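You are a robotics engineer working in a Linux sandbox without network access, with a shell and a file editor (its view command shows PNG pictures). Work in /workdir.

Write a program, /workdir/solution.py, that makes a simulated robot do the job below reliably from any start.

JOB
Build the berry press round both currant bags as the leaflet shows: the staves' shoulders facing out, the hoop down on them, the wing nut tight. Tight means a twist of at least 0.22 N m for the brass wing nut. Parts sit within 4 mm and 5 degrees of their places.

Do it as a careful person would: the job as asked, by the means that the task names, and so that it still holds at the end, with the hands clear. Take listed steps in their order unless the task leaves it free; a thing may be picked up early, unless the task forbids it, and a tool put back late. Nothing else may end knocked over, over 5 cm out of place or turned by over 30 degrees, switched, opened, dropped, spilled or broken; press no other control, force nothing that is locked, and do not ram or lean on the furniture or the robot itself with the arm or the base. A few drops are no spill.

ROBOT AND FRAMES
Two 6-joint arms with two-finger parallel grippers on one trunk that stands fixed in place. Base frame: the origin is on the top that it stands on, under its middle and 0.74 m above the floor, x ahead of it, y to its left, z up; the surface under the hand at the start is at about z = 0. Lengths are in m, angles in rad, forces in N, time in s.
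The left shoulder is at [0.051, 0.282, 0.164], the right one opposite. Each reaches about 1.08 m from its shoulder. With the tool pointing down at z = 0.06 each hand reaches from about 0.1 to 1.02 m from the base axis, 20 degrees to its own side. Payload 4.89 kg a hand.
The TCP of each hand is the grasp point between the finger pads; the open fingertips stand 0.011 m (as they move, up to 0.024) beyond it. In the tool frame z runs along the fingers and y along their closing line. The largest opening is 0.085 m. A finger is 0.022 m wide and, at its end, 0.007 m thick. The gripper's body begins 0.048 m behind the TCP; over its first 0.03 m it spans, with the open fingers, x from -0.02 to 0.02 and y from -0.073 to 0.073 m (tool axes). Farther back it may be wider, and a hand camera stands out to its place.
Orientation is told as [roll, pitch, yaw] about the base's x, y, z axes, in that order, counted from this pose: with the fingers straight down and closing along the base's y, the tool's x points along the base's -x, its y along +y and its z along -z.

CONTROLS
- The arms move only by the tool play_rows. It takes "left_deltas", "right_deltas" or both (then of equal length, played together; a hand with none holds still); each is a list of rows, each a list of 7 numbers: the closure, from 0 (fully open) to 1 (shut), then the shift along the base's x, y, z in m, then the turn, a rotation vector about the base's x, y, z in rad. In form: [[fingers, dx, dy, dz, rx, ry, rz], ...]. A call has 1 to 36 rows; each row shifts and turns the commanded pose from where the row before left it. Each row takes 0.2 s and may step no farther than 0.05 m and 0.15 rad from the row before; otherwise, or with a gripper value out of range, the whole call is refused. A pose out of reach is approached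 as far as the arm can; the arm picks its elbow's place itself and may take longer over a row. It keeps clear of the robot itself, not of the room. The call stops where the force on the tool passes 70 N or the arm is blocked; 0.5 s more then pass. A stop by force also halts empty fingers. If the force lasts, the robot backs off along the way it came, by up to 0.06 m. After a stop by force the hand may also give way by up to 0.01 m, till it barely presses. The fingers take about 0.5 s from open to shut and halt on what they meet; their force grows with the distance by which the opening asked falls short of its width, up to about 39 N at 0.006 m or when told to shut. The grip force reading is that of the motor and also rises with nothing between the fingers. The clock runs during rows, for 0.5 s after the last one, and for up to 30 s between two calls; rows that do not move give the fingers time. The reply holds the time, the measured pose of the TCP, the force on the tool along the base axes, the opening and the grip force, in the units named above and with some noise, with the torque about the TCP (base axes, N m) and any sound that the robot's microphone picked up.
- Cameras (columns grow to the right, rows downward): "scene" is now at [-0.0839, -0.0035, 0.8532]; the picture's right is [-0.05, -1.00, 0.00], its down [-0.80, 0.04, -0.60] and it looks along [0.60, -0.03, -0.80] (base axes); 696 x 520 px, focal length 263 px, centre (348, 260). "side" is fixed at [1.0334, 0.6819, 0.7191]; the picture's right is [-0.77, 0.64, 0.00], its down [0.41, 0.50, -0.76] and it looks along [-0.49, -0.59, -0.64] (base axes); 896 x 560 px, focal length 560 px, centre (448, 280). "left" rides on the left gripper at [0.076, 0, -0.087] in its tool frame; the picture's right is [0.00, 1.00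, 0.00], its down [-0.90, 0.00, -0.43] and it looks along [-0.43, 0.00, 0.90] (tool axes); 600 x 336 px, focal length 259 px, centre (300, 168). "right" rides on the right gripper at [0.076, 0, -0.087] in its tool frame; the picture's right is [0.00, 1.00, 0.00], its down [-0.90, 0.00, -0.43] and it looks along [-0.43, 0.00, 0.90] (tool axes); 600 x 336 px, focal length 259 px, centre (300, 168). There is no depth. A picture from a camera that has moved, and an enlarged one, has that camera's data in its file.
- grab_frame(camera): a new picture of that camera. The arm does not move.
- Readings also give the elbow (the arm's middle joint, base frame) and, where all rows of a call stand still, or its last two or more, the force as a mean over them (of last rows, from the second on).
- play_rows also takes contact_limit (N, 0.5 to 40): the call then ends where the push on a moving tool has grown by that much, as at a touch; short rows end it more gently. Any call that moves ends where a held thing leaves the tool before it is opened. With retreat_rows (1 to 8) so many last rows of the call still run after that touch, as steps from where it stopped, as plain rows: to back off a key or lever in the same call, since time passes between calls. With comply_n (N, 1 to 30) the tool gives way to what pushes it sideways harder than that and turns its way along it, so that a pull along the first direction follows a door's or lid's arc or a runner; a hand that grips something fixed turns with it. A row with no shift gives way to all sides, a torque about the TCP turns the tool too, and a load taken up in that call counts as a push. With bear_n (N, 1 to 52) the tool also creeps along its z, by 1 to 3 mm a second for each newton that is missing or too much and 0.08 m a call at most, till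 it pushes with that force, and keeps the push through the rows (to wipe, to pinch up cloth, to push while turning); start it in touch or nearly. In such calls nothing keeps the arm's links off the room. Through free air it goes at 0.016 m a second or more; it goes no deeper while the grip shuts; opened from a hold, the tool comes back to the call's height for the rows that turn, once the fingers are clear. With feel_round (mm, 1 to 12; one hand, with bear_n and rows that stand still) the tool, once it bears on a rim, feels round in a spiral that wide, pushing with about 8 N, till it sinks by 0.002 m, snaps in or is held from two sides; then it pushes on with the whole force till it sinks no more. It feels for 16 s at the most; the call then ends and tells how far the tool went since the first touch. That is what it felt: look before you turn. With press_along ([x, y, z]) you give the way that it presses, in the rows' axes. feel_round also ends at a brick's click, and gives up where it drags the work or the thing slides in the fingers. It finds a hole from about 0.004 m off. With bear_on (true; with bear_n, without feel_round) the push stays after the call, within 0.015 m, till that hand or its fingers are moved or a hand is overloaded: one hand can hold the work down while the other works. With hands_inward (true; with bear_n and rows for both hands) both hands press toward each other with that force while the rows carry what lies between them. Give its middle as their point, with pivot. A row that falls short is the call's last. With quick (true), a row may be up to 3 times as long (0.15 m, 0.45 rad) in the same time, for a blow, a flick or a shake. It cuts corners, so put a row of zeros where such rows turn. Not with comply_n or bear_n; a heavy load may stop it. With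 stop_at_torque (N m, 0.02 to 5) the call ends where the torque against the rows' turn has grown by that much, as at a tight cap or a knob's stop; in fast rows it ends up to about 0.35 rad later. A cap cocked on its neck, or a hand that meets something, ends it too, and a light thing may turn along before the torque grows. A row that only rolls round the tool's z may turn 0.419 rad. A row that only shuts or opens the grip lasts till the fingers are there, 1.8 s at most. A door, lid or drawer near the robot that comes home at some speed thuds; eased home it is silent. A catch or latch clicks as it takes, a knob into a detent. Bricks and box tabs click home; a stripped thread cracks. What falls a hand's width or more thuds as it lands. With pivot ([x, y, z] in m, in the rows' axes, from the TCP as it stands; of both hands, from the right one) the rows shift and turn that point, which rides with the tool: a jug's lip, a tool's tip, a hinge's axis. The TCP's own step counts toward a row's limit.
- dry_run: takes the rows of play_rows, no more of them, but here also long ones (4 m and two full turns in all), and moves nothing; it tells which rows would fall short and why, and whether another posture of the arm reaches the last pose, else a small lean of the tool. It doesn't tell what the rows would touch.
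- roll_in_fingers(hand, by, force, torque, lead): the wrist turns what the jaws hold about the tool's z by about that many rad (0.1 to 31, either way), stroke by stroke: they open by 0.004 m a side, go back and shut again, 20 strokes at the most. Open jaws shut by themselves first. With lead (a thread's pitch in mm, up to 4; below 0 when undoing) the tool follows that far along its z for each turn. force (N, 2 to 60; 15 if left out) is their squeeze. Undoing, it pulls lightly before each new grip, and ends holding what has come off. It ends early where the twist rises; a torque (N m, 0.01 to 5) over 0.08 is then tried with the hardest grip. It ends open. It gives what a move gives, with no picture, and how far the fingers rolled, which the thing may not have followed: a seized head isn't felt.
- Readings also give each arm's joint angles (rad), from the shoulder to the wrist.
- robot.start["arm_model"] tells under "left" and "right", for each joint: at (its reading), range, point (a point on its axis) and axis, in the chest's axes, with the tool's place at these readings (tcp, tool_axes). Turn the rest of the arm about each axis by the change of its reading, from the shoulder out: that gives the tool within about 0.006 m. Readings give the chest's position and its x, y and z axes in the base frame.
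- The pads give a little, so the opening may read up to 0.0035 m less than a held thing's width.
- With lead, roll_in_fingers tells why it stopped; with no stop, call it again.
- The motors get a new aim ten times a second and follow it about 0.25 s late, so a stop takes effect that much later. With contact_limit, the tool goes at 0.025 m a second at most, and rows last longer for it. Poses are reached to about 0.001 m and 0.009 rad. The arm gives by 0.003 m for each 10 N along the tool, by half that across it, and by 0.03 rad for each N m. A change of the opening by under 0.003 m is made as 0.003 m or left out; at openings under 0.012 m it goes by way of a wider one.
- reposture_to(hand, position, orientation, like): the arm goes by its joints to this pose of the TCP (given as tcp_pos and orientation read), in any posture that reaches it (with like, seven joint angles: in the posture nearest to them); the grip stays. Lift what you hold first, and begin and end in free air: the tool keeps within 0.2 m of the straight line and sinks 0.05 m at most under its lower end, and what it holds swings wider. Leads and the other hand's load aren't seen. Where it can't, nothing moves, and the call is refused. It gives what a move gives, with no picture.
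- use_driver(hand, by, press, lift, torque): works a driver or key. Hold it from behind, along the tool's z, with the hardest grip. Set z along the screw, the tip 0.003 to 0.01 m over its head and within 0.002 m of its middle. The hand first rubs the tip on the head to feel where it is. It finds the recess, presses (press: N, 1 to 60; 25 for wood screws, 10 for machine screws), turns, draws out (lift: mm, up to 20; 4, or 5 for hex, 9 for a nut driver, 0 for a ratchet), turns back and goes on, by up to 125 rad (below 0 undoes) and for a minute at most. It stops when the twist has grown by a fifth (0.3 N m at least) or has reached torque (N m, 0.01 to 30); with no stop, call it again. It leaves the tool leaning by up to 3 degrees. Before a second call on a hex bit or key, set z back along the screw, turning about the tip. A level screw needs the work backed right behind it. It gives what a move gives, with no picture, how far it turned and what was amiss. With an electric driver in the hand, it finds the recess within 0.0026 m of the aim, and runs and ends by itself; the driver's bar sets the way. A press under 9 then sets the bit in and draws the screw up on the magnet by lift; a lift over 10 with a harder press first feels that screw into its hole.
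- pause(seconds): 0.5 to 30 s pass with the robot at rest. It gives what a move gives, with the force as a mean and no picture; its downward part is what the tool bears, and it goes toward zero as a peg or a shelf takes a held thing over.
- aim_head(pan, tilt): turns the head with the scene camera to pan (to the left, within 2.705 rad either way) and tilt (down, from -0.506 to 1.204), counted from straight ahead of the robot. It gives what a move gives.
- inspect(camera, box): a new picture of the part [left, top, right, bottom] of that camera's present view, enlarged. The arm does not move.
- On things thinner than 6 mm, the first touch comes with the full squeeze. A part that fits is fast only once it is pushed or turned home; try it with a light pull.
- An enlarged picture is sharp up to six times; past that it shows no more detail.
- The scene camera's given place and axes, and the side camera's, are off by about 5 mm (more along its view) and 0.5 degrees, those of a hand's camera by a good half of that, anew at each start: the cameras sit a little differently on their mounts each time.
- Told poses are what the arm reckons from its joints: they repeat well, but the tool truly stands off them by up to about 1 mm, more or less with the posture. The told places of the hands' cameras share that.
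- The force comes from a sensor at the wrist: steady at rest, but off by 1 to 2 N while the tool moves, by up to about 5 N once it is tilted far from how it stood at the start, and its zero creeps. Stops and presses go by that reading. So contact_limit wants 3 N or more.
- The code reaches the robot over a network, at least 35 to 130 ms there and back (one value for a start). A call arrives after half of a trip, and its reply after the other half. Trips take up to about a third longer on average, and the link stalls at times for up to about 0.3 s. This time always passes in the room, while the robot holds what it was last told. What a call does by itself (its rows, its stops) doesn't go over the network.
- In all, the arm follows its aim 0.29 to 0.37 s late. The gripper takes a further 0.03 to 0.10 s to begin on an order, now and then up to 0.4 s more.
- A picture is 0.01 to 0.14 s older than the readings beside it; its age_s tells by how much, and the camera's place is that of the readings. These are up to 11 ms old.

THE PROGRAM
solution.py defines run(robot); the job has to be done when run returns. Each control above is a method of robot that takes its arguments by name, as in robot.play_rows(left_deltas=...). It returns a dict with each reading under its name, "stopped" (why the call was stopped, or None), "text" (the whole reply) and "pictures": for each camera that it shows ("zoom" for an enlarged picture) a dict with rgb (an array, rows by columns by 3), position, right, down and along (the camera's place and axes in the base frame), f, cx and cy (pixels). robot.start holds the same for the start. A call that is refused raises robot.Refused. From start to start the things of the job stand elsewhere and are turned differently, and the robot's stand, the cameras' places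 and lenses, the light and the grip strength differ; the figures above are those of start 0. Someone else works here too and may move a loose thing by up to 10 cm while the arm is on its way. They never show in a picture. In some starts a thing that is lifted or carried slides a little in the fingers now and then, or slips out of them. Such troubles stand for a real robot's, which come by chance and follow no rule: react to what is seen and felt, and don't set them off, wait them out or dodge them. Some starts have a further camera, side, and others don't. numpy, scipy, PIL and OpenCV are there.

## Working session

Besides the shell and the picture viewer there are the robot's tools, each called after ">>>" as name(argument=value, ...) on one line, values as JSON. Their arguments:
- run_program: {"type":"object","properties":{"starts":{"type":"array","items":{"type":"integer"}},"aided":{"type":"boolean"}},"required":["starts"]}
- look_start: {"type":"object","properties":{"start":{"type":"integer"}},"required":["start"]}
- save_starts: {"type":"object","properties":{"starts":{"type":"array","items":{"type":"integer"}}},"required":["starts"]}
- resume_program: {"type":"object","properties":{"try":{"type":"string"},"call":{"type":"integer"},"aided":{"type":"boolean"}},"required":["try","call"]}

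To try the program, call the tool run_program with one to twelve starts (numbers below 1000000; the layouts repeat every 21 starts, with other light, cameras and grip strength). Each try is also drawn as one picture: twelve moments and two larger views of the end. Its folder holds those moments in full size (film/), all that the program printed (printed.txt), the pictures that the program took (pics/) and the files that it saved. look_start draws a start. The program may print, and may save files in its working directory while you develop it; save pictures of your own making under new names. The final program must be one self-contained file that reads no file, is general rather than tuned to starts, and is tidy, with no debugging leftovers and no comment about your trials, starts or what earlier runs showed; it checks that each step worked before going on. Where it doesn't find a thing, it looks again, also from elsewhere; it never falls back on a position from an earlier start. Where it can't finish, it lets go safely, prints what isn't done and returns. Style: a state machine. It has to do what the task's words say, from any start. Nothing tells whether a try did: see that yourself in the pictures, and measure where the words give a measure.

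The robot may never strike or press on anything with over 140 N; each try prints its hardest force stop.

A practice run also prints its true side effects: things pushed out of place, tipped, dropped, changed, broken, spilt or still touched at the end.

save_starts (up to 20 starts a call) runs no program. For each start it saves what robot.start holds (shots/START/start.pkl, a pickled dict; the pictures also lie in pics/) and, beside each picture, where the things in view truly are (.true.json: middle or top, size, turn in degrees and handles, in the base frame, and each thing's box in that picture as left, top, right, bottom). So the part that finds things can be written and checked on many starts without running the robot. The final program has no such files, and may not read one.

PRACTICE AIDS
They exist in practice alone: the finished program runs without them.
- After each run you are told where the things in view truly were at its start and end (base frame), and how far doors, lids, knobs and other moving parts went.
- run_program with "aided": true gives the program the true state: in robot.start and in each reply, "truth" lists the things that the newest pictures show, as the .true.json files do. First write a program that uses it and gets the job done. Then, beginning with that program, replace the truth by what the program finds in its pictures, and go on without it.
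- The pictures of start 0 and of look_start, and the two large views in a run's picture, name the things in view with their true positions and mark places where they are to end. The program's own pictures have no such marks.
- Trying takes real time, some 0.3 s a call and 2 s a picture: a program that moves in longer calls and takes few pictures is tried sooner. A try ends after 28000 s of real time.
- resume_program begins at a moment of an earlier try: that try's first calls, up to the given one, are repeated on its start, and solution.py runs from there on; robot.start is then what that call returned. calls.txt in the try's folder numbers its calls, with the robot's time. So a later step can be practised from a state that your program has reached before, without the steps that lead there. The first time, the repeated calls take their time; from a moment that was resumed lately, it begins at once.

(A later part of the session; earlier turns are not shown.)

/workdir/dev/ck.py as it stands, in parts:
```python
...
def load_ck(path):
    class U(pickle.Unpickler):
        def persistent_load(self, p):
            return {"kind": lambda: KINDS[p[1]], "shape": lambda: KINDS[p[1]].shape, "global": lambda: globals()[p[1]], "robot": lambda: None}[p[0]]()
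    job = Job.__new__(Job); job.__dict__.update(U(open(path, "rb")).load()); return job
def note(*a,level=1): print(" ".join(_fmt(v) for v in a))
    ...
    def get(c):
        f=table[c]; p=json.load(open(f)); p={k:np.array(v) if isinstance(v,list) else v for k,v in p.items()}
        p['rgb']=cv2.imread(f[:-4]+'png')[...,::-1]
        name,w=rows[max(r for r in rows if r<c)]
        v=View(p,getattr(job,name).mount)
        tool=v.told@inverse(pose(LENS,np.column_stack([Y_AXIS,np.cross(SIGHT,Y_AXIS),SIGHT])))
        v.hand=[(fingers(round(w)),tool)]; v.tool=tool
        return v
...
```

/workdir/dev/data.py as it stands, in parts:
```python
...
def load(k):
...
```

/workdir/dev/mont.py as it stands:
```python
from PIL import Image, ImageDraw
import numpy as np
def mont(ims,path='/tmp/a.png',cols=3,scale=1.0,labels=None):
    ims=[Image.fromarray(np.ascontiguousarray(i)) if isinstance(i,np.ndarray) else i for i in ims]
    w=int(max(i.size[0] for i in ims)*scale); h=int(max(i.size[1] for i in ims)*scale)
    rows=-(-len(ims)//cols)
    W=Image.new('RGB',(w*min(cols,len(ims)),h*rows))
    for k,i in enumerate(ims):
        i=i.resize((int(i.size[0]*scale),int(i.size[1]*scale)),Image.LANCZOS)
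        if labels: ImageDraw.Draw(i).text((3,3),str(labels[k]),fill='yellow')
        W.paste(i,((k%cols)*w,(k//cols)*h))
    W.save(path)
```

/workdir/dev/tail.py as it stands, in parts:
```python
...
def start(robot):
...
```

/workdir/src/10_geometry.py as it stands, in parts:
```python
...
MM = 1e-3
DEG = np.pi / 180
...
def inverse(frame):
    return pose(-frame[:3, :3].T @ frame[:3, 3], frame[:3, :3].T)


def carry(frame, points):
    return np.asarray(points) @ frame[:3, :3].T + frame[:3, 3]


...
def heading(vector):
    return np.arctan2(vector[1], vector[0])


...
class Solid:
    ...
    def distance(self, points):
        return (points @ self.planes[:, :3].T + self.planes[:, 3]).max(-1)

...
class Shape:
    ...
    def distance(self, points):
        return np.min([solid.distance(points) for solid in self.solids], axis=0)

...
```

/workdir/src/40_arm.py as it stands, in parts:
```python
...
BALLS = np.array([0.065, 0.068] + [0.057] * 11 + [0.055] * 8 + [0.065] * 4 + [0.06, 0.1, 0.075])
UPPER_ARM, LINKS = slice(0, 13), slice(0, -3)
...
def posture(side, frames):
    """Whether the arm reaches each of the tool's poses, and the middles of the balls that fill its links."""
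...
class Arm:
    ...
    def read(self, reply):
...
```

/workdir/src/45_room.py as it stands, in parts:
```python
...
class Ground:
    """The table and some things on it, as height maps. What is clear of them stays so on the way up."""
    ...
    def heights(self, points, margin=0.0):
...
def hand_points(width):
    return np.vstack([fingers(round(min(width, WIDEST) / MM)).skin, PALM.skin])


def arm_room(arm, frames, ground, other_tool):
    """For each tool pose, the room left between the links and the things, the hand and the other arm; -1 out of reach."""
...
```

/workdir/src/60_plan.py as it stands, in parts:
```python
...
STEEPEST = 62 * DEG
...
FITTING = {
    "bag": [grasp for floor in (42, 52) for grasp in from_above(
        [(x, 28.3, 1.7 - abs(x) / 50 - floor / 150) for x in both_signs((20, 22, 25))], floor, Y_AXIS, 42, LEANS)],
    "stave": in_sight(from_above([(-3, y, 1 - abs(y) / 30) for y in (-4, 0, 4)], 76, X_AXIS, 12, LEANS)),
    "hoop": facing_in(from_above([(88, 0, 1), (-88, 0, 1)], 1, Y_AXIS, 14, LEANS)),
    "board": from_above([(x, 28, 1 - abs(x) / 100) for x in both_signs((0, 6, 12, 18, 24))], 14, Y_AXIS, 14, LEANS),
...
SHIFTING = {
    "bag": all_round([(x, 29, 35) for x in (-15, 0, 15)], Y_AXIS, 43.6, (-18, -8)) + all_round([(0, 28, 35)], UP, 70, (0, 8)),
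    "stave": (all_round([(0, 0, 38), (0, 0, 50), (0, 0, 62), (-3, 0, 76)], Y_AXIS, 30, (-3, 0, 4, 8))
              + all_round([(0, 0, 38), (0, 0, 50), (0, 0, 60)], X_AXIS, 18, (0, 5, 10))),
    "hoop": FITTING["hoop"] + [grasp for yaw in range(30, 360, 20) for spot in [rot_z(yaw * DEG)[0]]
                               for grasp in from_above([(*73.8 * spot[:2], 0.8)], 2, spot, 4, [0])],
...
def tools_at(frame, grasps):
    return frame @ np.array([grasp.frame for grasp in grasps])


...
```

View /workdir/pics/m.jpg

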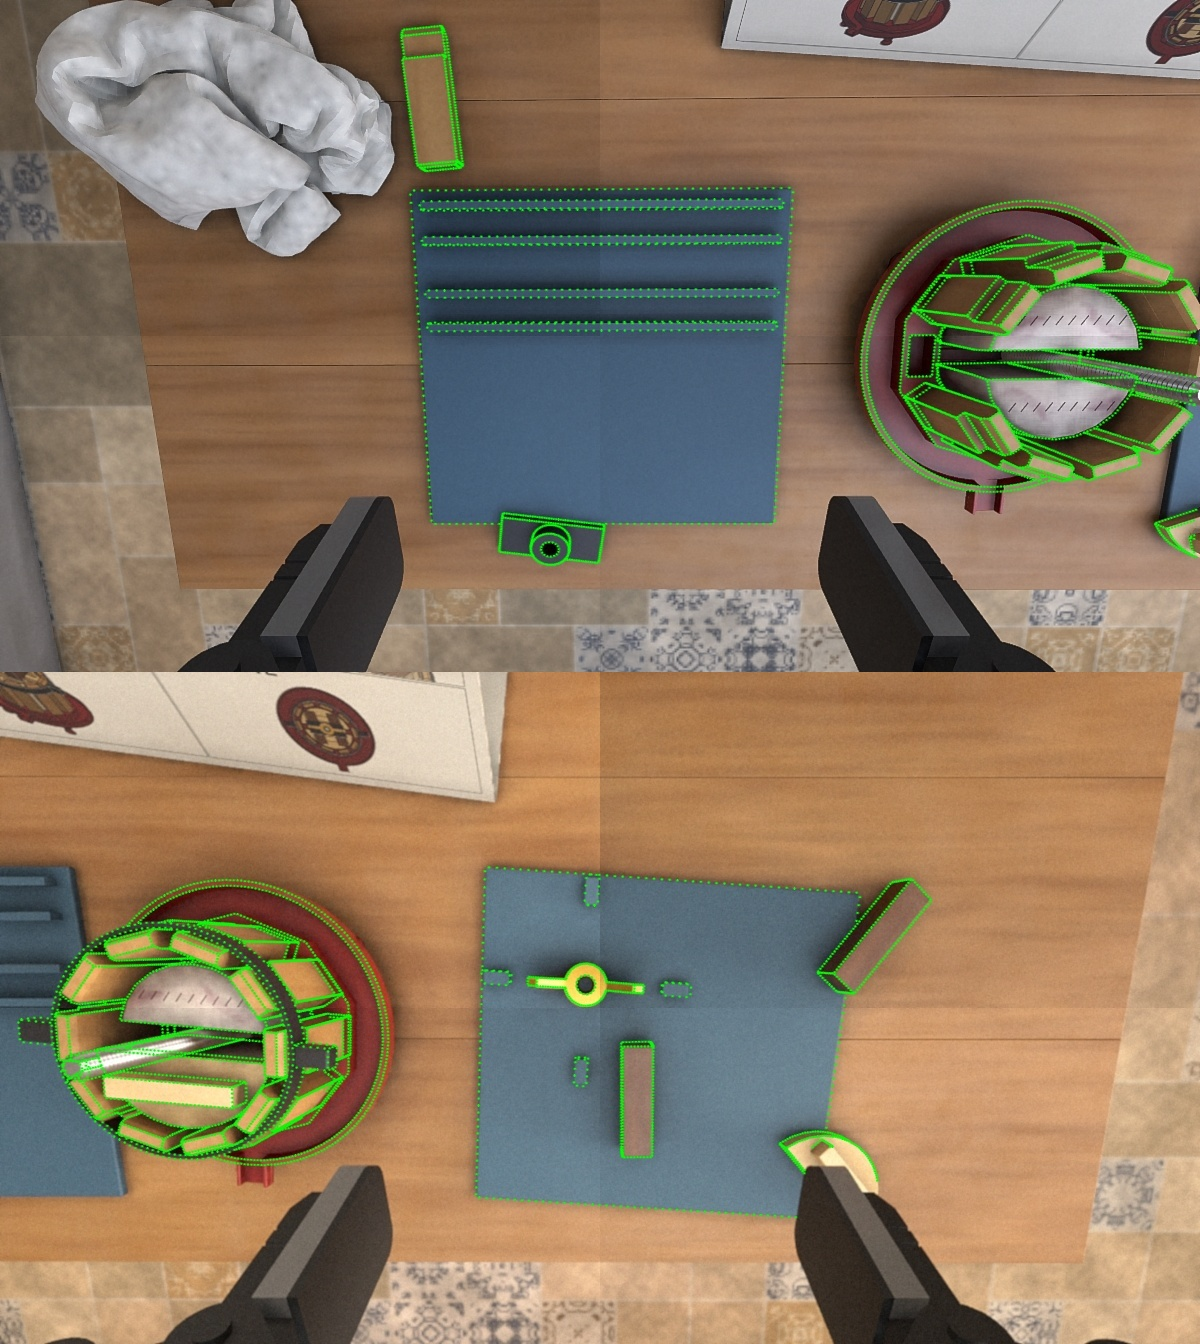

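```bash
cd /workdir; cat > dev/t1.py <<'EOF'
exec(open('/workdir/dev/ck.py').read())
d='/workdir/runs/017_start2'; job=load_ck(sorted(glob.glob(d+'/ck*.pkl'))[-3])
part=[p for p in job.loose if p.kind.name=='board'][0]; arm=job.left; g=Ground(job.things(but=part))
note(job.leaflet.frame[:3,3],heading(job.leaflet.frame[:,0])/DEG,carry(job.leaflet.frame,[[-0.144,0.21,0.267],[-0.144,-0.21,0.267]]))
tools=tools_at(part.frame,FITTING['board']); reaches,balls=posture(arm.side,tools)
things=g.distance(balls[:,LINKS])-BALLS[LINKS]
for k in range(0,len(tools),9):
    j=things[k].argmin(); note(k,reaches[k],tools[k][:3,2],things[k,j]/MM,j,balls[k,j])
EOF
python dev/t1.py; python - <<'EOF'
import json,glob,numpy as np
for s in range(20):
    t=json.load(open(f'/workdir/shots/{s}/pics/000_scene.true.json'))
    t=t if isinstance(t,list) else t['things'] if 'things' in t else t
    out=[]
    for o in t:
        n=o.get('name'); m=o.get('middle') or o.get('top')
        if 'board' in n or 'block' in n or 'base' in n: out.append(f"{n.split()[-1][:3]} {m[0]:.2f},{m[1]:.2f}")
    print(s,' | '.join(out))
EOF
```

```text
[0.267 0.027 0] 5.07 [0.105 0.223 0.267 0.142 -0.195 0.267]
0 True [0.4 0.2 -0.9] -0.000268 1 [0.108 0.278 0.164]
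9 True [0.2 0 -1] -2.43 1 [0.118 0.282 0.164]
18 True [-0.3 -0.4 -0.9] -2.88 1 [0.128 0.286 0.164]
27 True [0.4 0.2 -0.9] -0.257 1 [0.108 0.278 0.164]
36 True [0.1 -0 -1] -2.64 1 [0.12 0.283 0.164]
45 True [-0.3 -0.4 -0.9] -2.87 1 [0.128 0.286 0.164]
54 True [0.4 0.2 -0.9] -1.3 1 [0.112 0.279 0.164]
63 True [0.1 -0 -1] -2.66 1 [0.121 0.283 0.164]
72 True [-0.3 -0.4 -0.8] -2.82 1 [0.129 0.287 0.164]
81 True [0.4 0.2 -0.9] -1.46 1 [0.112 0.279 0.164]
90 True [-0 -0.2 -1] -2.81 1 [0.124 0.284 0.164]
99 False [-0.3 -0.4 -0.8] -2.8 1 [0.13 0.287 0.164]
108 True [0.3 0.1 -0.9] -2.1 1 [0.116 0.281 0.164]
117 True [-0 -0.2 -1] -2.83 1 [0.125 0.285 0.164]
126 True [-0.385 -0.463 -0.798] -2.73 1 [0.13 0.287 0.164]
135 True [0.3 0.1 -0.9] -2.19 1 [0.116 0.281 0.164]
144 True [-0.1 -0.3 -1] -2.89 1 [0.128 0.286 0.164]
153 False [-0.385 -0.463 -0.798] -2.7 1 [0.131 0.288 0.164]
162 True [0.3 0.1 -1] -2.53 1 [0.119 0.282 0.164]
171 True [-0.1 -0.3 -1] -2.88 1 [0.128 0.286 0.164]
180 True [-0.44 -0.503 -0.744] -2.62 1 [0.131 0.288 0.164]
189 True [0.3 0.1 -1] -2.57 1 [0.119 0.282 0.164]
198 True [-0.2 -0.3 -0.9] -2.83 1 [0.129 0.287 0.164]
207 False [-0.44 -0.503 -0.744] -2.59 1 [0.132 0.288 0.164]
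216 True [0.2 0 -1] -2.68 1 [0.122 0.283 0.164]
225 True [-0.2 -0.3 -0.9] -2.81 1 [0.129 0.287 0.164]Traceback (most recent call last):
  File "<stdin>", line 8, in <module>
TypeError: 'NoneType' object is not subscriptable
```

```bash
cd /workdir; cat > dev/t1.py <<'EOF'
exec(open('/workdir/dev/ck.py').read())
d='/workdir/runs/017_start14'; job=load_ck(d+'/ck0508.pkl')
part=[p for p in job.loose if p.kind.name=='stave'][0]; arm=job.right; g=Ground(job.things(but=part))
G=SHIFTING['stave']; tools=tools_at(part.frame,G)
index = np.flatnonzero((-tools[:, 2, 2] > np.cos(STEEPEST)) & (np.abs(tools[:, 2, 1]) < 0.65))
index=index[arm_room(arm,tools[index],g,arm.other.parking)>0]
rows=[]
for k in index:
    P=carry(tools[k],hand_points(G[k].width+6*MM)); dd=g.heights(P,MM)-P[:,2]; j=dd.argmax()
    rows.append((dd[j],k,P[j],(dd>0).sum()))
for dep,k,p,n in sorted(rows,key=first)[:14]: note(dep/MM,n,'grasp',G[k].frame[:3,3]/MM,'approach',tools[k][:3,2],'pt',p/MM,'own',carry(inverse(tools[k]),p)/MM)
EOF
python dev/t1.py
```

```text
17.1 34 grasp [23.3 0 69] approach [-0.3 -0 -1] pt [315.2 -481.2 47.9] own [-14 -51 -18.7]
17.6 32 grasp [23.3 0 69] approach [-0.3 -0 -1] pt [315.1 -481.4 47.4] own [14 51.2 -18.2]
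18 37 grasp [20.4 0 69.7] approach [-0.3 -0 -1] pt [314.4 -481.3 45] own [-14 -51 -18.7]
18.5 40 grasp [20.4 0 69.7] approach [-0.3 -0 -1] pt [314.3 -481.5 44.5] own [14 51.2 -18.2]
20.4 51 grasp [16.5 0 70.8] approach [-0.3 -0 -1] pt [312.7 -481.0 38.6] own [-14 -50.5 -16.1]
20.6 55 grasp [16.5 0 70.8] approach [-0.3 -0 -1] pt [312.6 -481.1 38.4] own [14 50.6 -15.8]
22.3 91 grasp [12.6 0 71.8] approach [-0.3 -0 -1] pt [311.6 -481.1 34.7] own [-14 -50.5 -16.1]
22.5 89 grasp [12.6 0 71.8] approach [-0.3 -0 -1] pt [311.6 -481.2 34.5] own [14 50.6 -15.8]
23.1 78 grasp [26.3 0 31] approach [-0.3 -0 -1] pt [351.6 -477.0 45.9] own [-14 -50 -13.4]
23.1 78 grasp [26.3 0 31] approach [-0.3 -0 -1] pt [351.6 -477.0 45.9] own [14 50 -13.4]
23.2 70 grasp [26.3 0 43] approach [-0.3 -0 -1] pt [339.6 -478.1 45.8] own [-14 -50 -13.4]
23.2 71 grasp [26.3 0 43] approach [-0.3 -0 -1] pt [339.6 -478.1 45.8] own [14 50 -13.4]
23.2 50 grasp [26.3 0 55] approach [-0.3 -0 -1] pt [327.7 -479.1 45.8] own [-14 -50 -13.4]
23.2 54 grasp [26.3 0 55] approach [-0.3 -0 -1] pt [327.7 -479.1 45.8] own [14 50 -13.4]
```

```bash
cd /workdir; python - <<'EOF'
import pickle,json
s=pickle.load(open('shots/14/start.pkl','rb'))
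m=s['arm_model']['right']
print(m.keys() if isinstance(m,dict) else type(m))
for j in (m['joints'] if 'joints' in m else m): print(j)
t=json.load(open('shots/14/pics/000_scene.true.json')); print(type(t)); print(str(t)[:600])
EOF
grep -l dry_run runs/*/calls.txt; grep -h -i "dry\|short" runs/00[2-5]*/printed.txt | head
```

```text
dict_keys(['at', 'range', 'point', 'axis', 'slides', 'tcp', 'tool_axes'])
at
range
point
axis
slides
tcp
tool_axes
<class 'dict'>
{'time_s': 0.0, 'things': [{'name': 'red press base', 'centre': [0.509, -0.003, 0.099], 'size': [0.216, 0.236, 0.197], 'yaw': 91.0, 'tilt': 0, 'foot_top_z': [0.0, 0.197], 'box': [323, 220, 387, 282]}, {'name': 'oak press stave', 'centre': [0.567, -0.532, 0.009], 'size': [0.018, 0.03, 0.096], 'yaw': 66.0, 'tilt': 90, 'foot_top_z': [0.0, 0.018], 'box': [488, 236, 518, 253]}, {'name': 'oak press stave', 'centre': [0.313, -0.429, 0.009], 'size': [0.018, 0.03, 0.096], 'yaw': -34.0, 'tilt': 90, 'foot_top_z': [0.0, 0.018], 'box': [481, 294, 501, 325]}, {'name': 'oak press stave', 'centre': [0.352, -0
runs/008_start17/calls.txt
```

```bash
cd /workdir && wc -l src/*.py dev/*.py && cat build.sh
```

```text
   255 src/10_geometry.py
    70 src/20_parts.py
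   237 src/30_fit.py
   172 src/40_arm.py
   123 src/45_room.py
   223 src/50_find.py
   191 src/60_plan.py
   240 src/65_place.py
   518 src/70_job.py
     7 dev/basemake.py
    34 dev/caltest.py
    33 dev/ck.py
    79 dev/collect.py
    19 dev/data.py
    19 dev/exp.py
    29 dev/findtest.py
    23 dev/grid.py
    20 dev/heldtest.py
    19 dev/leaf.py
    50 dev/lib.py
    12 dev/mont.py
    19 dev/names.py
    39 dev/plantest.py
    11 dev/t1.py
    63 dev/tail.py
    23 dev/why.py
    31 dev/x0.py
  2559 total
#!/bin/sh
cd /workdir
if [ "$1" = final ]; then cat src/*.py | grep -v '# dev$' | sed 's/  # final$//' > solution.py
else cat src/*.py dev/tail.py | grep -v '# final$' > solution.py; fi
python -m py_compile solution.py && wc -l solution.py
```

```bash
cd /workdir && cat src/10_geometry.py src/20_parts.py
```

```text
"""Builds the berry press round its two currant bags.

The hand cameras find each part by its colour and fit a model of its edges to the pictures.
A planner picks grasps and paths that keep the hand clear of everything known. A state machine
takes the parts in the leaflet's order and looks at each one before it goes on.
"""
import functools
import itertools

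import cv2
import numpy as np
from scipy import ndimage
from scipy.spatial import ConvexHull, cKDTree
from scipy.spatial.transform import Rotation

MM = 1e-3
DEG = np.pi / 180
X_AXIS, Y_AXIS, UP = np.eye(3)


# ---------------------------------------------------------------- poses

def turn(vector):
    return cv2.Rodrigues(np.asarray(vector, float))[0]


def turn_vector(matrix):
    return Rotation.from_matrix(matrix).as_rotvec()


def rot_x(angle):
    return turn([angle, 0, 0])


def rot_y(angle):
    return turn([0, angle, 0])


def rot_z(angle):
    return turn([0, 0, angle])


def pose(position=(0, 0, 0), axes=np.eye(3)):
    result = np.eye(4)
    result[:3, :3] = axes
    result[:3, 3] = position
    return result


def inverse(frame):
    return pose(-frame[:3, :3].T @ frame[:3, 3], frame[:3, :3].T)


def carry(frame, points):
    return np.asarray(points) @ frame[:3, :3].T + frame[:3, 3]


def shifted(frame, shift):
    return pose(frame[:3, 3] + shift, frame[:3, :3])


def apart(first, second):
    """Distance and angle between two poses."""
    cosine = (np.trace(first[:3, :3].T @ second[:3, :3]) - 1) / 2
    return np.linalg.norm(first[:3, 3] - second[:3, 3]), np.arccos(np.clip(cosine, -1, 1))


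def between(start, end, share):
    spin = turn_vector(end[:3, :3] @ start[:3, :3].T)
    return pose(start[:3, 3] + share * (end[:3, 3] - start[:3, 3]), turn(share * spin) @ start[:3, :3])


def unit(vectors):
    return vectors / np.maximum(np.linalg.norm(vectors, axis=-1, keepdims=True), 1e-12)


def wrap(angle):
    return (angle + np.pi) % (2 * np.pi) - np.pi


def heading(vector):
    return np.arctan2(vector[1], vector[0])


def tilt_of(frame):
    return np.arccos(np.clip(frame[2, 2], -1, 1))


def levelling(direction, goal=UP):
    """The least turn that takes a direction to the goal."""
    axis = np.cross(direction, goal)
    angle = np.arctan2(np.linalg.norm(axis), direction @ goal)
    return turn(unit(axis) * angle) if np.linalg.norm(axis) > 1e-9 else rot_x(angle)


# ---------------------------------------------------------------- shapes (outlines in mm)

def circle(radius, corners=32, phase=0.0):
    angles = phase + np.arange(corners) * 2 * np.pi / corners
    return radius * np.column_stack([np.cos(angles), np.sin(angles)])


def rectangle(x0, x1, y0, y1):
    return np.array([[x0, y0], [x1, y0], [x1, y1], [x0, y1]], float)


def half_round(radius, flat, corners):
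    angles = np.linspace(np.arcsin(flat / radius), np.pi - np.arcsin(flat / radius), corners)
    return radius * np.column_stack([np.cos(angles), np.sin(angles)])


def layer(outline, z):
    return np.column_stack([outline, np.full(len(outline), z)])


def prism(outline, z0, z1):
    return np.vstack([layer(outline, z0), layer(outline, z1)])


def box(x0, x1, y0, y1, z0, z1):
    return prism(rectangle(x0, x1, y0, y1), z0, z1)


def slab(profile, y0, y1):
    """An outline in x and z, drawn out along y."""
    return prism(np.array(profile, float), y0, y1)[:, [0, 2, 1]]


def turned(points, angle):
    return points @ rot_z(angle).T


class Solid:
    """A convex body: its corners, its face planes and its edges with the two faces of each."""

    def __init__(self, corners):
        self.corners = np.asarray(corners, float)
        hull = ConvexHull(self.corners)
        same = np.abs(hull.equations[:, None] - hull.equations[None]).max(2) < 1e-6
        face = same.argmax(1)
        self.planes = hull.equations[np.unique(face)]
        self.triangles = self.corners[hull.simplices]
        self.edges = [(*np.delete(hull.simplices[i], k), hull.equations[i, :3], hull.equations[j, :3])
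                      for i, row in enumerate(hull.neighbors) for k, j in enumerate(row)
                      if i < j and face[i] != face[j]]
        self.middle = self.corners.mean(0)
        self.radius = np.linalg.norm(self.corners - self.middle, axis=1).max()

    def distance(self, points):
        return (points @ self.planes[:, :3].T + self.planes[:, 3]).max(-1)

    def hides(self, eye, points):
        """Which of the sight lines from the eye to the points pass through the body."""
        rays = points - eye
        reach = np.clip(rays @ (self.middle - eye) / (rays * rays).sum(1), 0, 1)
        hidden = np.linalg.norm(eye + reach[:, None] * rays - self.middle, axis=1) < self.radius
        if hidden.any():
            height = self.planes[:, :3] @ eye + self.planes[:, 3]
            rate = rays[hidden] @ self.planes[:, :3].T
            crossing = -height / np.where(np.abs(rate) < 1e-12, 1e-12, rate)
            enter = np.where(rate <= -1e-12, crossing, 0).max(1)
            leave = np.where(rate > -1e-12, crossing, 1).min(1)
            hidden[hidden] = np.maximum(enter, 0) < np.minimum(leave, 1)
        return hidden

    def surface(self, spacing):
        points = []
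        for a, b, c in self.triangles:
            a, b, c = min([(a, b, c), (b, c, a), (c, a, b)], key=lambda t: np.linalg.norm(t[1] - t[2]))
            rows = int(max(np.linalg.norm(b - a), np.linalg.norm(c - a)) / spacing) + 2
            for share in np.linspace(0, 1, rows):
                count = int(share * np.linalg.norm(c - b) / spacing) + 2
                points.append(np.linspace(a + share * (b - a), a + share * (c - a), count))
        return np.vstack(points)


def thinned(points, spacing):
    return points[np.sort(np.unique(np.round(points / spacing).astype(int), axis=0, return_index=True)[1])]


class Shape:
    """A rigid thing made of convex bodies, with points along the edges that a camera can see.

    `bodies` show their edges, `plain` bodies only take up room, and `rims` are further closed
    edges on faces that look up.
    """

    def __init__(self, bodies, rims=(), plain=(), spacing=2.5, skin=3.0):
        self.solids = [Solid(np.asarray(body) * MM) for body in (*bodies, *plain)]
        self.vertices = np.vstack([*bodies, *rims]) * MM
        self.corners = np.vstack([solid.corners for solid in self.solids])
        edges, first = [], 0
        for solid in self.solids[:len(bodies)]:
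            edges += [(first + a, first + b, one, other) for a, b, one, other in solid.edges]
            first += len(solid.corners)
        for rim in rims:
            edges += [(first + k, first + (k + 1) % len(rim), UP, UP) for k in range(len(rim))]
            first += len(rim)
        self._sample(edges, spacing * MM)
        self.middle = (self.corners.min(0) + self.corners.max(0)) / 2
        self.radius = np.linalg.norm(self.corners - self.middle, axis=1).max()
        surface = np.vstack([solid.surface(0.7 * skin * MM) for solid in self.solids])
        self.skin = thinned(np.vstack([self.corners, surface]), skin * MM)

    def _sample(self, edges, spacing):
        rows = []
        for a, b, one, other in edges:
            count = max(1, round(np.linalg.norm(self.vertices[b] - self.vertices[a]) / spacing))
            rows += [(a, b, (k + 0.5) / count, *one, *other) for k in range(count)]
        rows = np.array(rows)
        ends, share, one, other = rows[:, :2].astype(int), rows[:, 2:3], rows[:, 3:6], rows[:, 6:9]
        start, end = self.vertices[ends[:, 0]], self.vertices[ends[:, 1]]
        points = start + share * (end - start)
        bend = (one * other).sum(1, keepdims=True)
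        along_one, along_other = unit(bend * one - other), unit(bend * other - one)
        covered_one = self.distance(points + 0.1 * MM * one + 0.2 * MM * along_one) < 0
        covered_other = self.distance(points + 0.1 * MM * other + 0.2 * MM * along_other) < 0
        inner = self.distance(points + 0.2 * MM * (one + other)) < 0
        keep = ~(covered_one | covered_other) | (inner & (covered_one != covered_other))
        lift = np.where(covered_one[:, None], other - one, np.where(covered_other[:, None], one - other, one + other))
        self.points, self.tangents = points[keep], unit(end - start)[keep]
        self.one, self.other, self.lift = one[keep], other[keep], unit(lift)[keep]
        self.rounded = ((bend[:, 0] > np.cos(24 * DEG)) & (bend[:, 0] < 1 - 1e-9))[keep]

    def distance(self, points):
        return np.min([solid.distance(points) for solid in self.solids], axis=0)

    def hides(self, eye, points):
        hidden = np.zeros(len(points), bool)
        for solid in self.solids:
            hidden |= solid.hides(eye, points)
        return hidden

    def seen_from(self, eye):
        """The indices of the edge points that show from the eye (in the shape's own frame)."""
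        sight = unit(eye - self.points)
        one, other = (self.one * sight).sum(1), (self.other * sight).sum(1)
        shows = np.where(self.rounded, one * other < 0, np.maximum(one, other) > 0.03)
        shows &= np.abs((self.tangents * sight).sum(1)) < 0.985
        index = np.flatnonzero(shows)
        return index[~self.hides(eye, self.points[index] + 0.3 * MM * self.lift[index])]


class Group:
    """Several (shape, pose) whose edges are fitted as one."""

    def __init__(self, members):
        self.members, self.middle = members, members[0][0].middle
        self.points = np.vstack([carry(frame, shape.points) for shape, frame in members])
        self.tangents = np.vstack([shape.tangents @ frame[:3, :3].T for shape, frame in members])
        self.offsets = np.cumsum([0] + [len(shape.points) for shape, _ in members])

    def seen_from(self, eye):
        return np.concatenate([offset + shape.seen_from(carry(inverse(frame), eye))
                               for offset, (shape, frame) in zip(self.offsets, self.members)])


# ---------------------------------------------------------------- the parts (mm, each on its own foot)

def decagon(apothem):
    return circle(apothem / np.cos(18 * DEG), 10, 18 * DEG)


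def ring(inner, outer, z0, z1, pieces):
    ends = [(circle(inner, pieces)[[k - 1, k]], circle(outer, pieces)[[k - 1, k]]) for k in range(pieces)]
    return [prism(np.vstack(pair), z0, z1) for pair in ends]


SPINDLE = np.vstack([prism(circle(7, 16), 41, 195), layer(circle(5, 16), 197)])
SPOUT = box(-12, 12, -128, -107, 28, 40.4)
BASE = Shape(
    [SPINDLE],
    rims=[layer(circle(108, 64), 40.4), layer(circle(104, 64), 40.4), layer(decagon(80.4), 46.4), layer(decagon(53.9), 46.4),
          *(turned(layer(rectangle(57.7, 76.2, -15.2, 15.2), 46.4), k * 36 * DEG) for k in range(10))],
    plain=[prism(circle(108), 0, 40.4), prism(decagon(80.4), 31, 46.4), SPOUT], skin=12)
RIB_AND_SPOUT = Shape([box(-53, 53, -5, 5, 31, 41), SPOUT], plain=[SPINDLE], skin=12)

STAVE = Shape([np.vstack([layer(rectangle(-7, 7, -13, 13), 0), box(-9, 9, -15, 15, 2, 74)]),
               np.vstack([box(-9, 3, -15, 15, 74, 91), layer(rectangle(-7.3, 0.2, -14, 14), 96)])], spacing=2)
BAG = Shape([np.vstack([layer(half_round(48.4, 7.8, 11), 0), prism(half_round(50.9, 7.2, 11), 12, 54),
                        layer(half_round(49.5, 8.35, 11), 67)])], plain=[prism(half_round(44, 13, 11), 60, 69)], skin=4)
BOARD = Shape([prism(half_round(55.8, 8, 15), 0, 11.9), box(-39.7, 39.7, 21.1, 34.8, 11.9, 27.7)])
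BLOCK = Shape([box(-44.8, 44.8, -11.8, 11.8, 0, 23.8)])
PLATE = Shape([box(-42.7, 42.7, -17.8, 17.8, 0, 6), prism(circle(16, 20), 6, 18)], rims=[layer(circle(7.5, 16), 18)], spacing=2)
WING = slab([(13, 3.5), (30.2, 6.8), (43.6, 16.8), (43.6, 27.4), (36.4, 32), (13, 20.6)], -3.2, 3.2)
NUT = Shape([prism(circle(16, 20), 0, 22), WING, turned(WING, np.pi)], rims=[layer(circle(7.3, 16), 22)], spacing=2)
EAR = box(74.5, 96.4, -7, 7, 1.2, 14.8)
HOOP = Shape([*ring(72.3, 75.3, 0, 16, 32), EAR, turned(EAR, np.pi)], spacing=4)

LEAFLET = Shape([slab([(0, 0), (-143, 267.5), (-145, 266.5), (-2, 0)], -210, 210), box(-195, -2, -210, 210, 0, 1.5)],
                spacing=8, skin=8)
BEHIND = Shape([box(-200, -175, -900, 900, 100, 280), box(-90, -40, -20, 20, 100, 850)], spacing=500, skin=15)
MAT = box(-135, 135, -145, 145, 0, 8)
RACK = Shape([MAT, *(box(x - 2.8, x + 2.8, -135, 135, 8, 20) for x in (-123, -97.3, -57.7, -32.2))], spacing=6, skin=20)
TRAY = Shape([MAT, *(turned(box(60, 82, -5, 5, 8, 16), k * np.pi / 2) + [-52, -62, 0] for k in range(4))], spacing=6, skin=20)


# ---------------------------------------------------------------- the hand (mm, in the tool's frame)

WIDEST = 85.3 * MM


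def fingertip(width):
    """How far the fingertips stand beyond the TCP at an opening (m)."""
    return np.sqrt(0.0571 ** 2 - (width / 2 - 0.0049) ** 2) - 0.032


@functools.lru_cache(maxsize=None)
def fingers(width_mm):
    gap, tip = width_mm / 2, fingertip(width_mm * MM) / MM
    elbow = [(58 + width_mm / 6, -62 - width_mm / 4), (58 + width_mm / 6, -76 - width_mm / 4)]
    across = [(11, [(gap, tip), (gap + 7, tip), (gap + 7, tip - 37.5), (gap, tip - 37.5)]),
              (7.5, [(gap + 7, tip - 6.5), (gap + 14, tip - 6.5), (gap + 14, tip - 40), (gap + 7, tip - 40)]),
              (14, [(gap + 3, tip - 37), (gap + 32, tip - 37), *elbow, (gap + 3, tip - 52)]),
              (19.5, [(gap + 2, tip - 38), (gap + 14, tip - 38), (20, -84), (6, -84)])]
    bodies = [slab(profile, -half, half)[:, [1, 0, 2]] for half, profile in across]
    return Shape([*bodies, *(body * [1, -1, 1] for body in bodies)], spacing=50, skin=4)


PALM = Shape([np.vstack([layer(rectangle(-20, 20, -22, 22), -48), box(-33, 33, -43, 43, -101, -78)]),
              prism(circle(40, 12), -165, -101), box(-57, -30, -20, 20, -123, -82),
              box(64, 99, -14, 14, -117, -81), box(30, 90, -14, 14, -140, -108)], spacing=50, skin=9)
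PADS = pose([0, 0, 0.012])
LENS = np.array([0.076, 0.0, -0.087])
SIGHT = unit(np.array([-0.431, 0.0, 0.902]))
```

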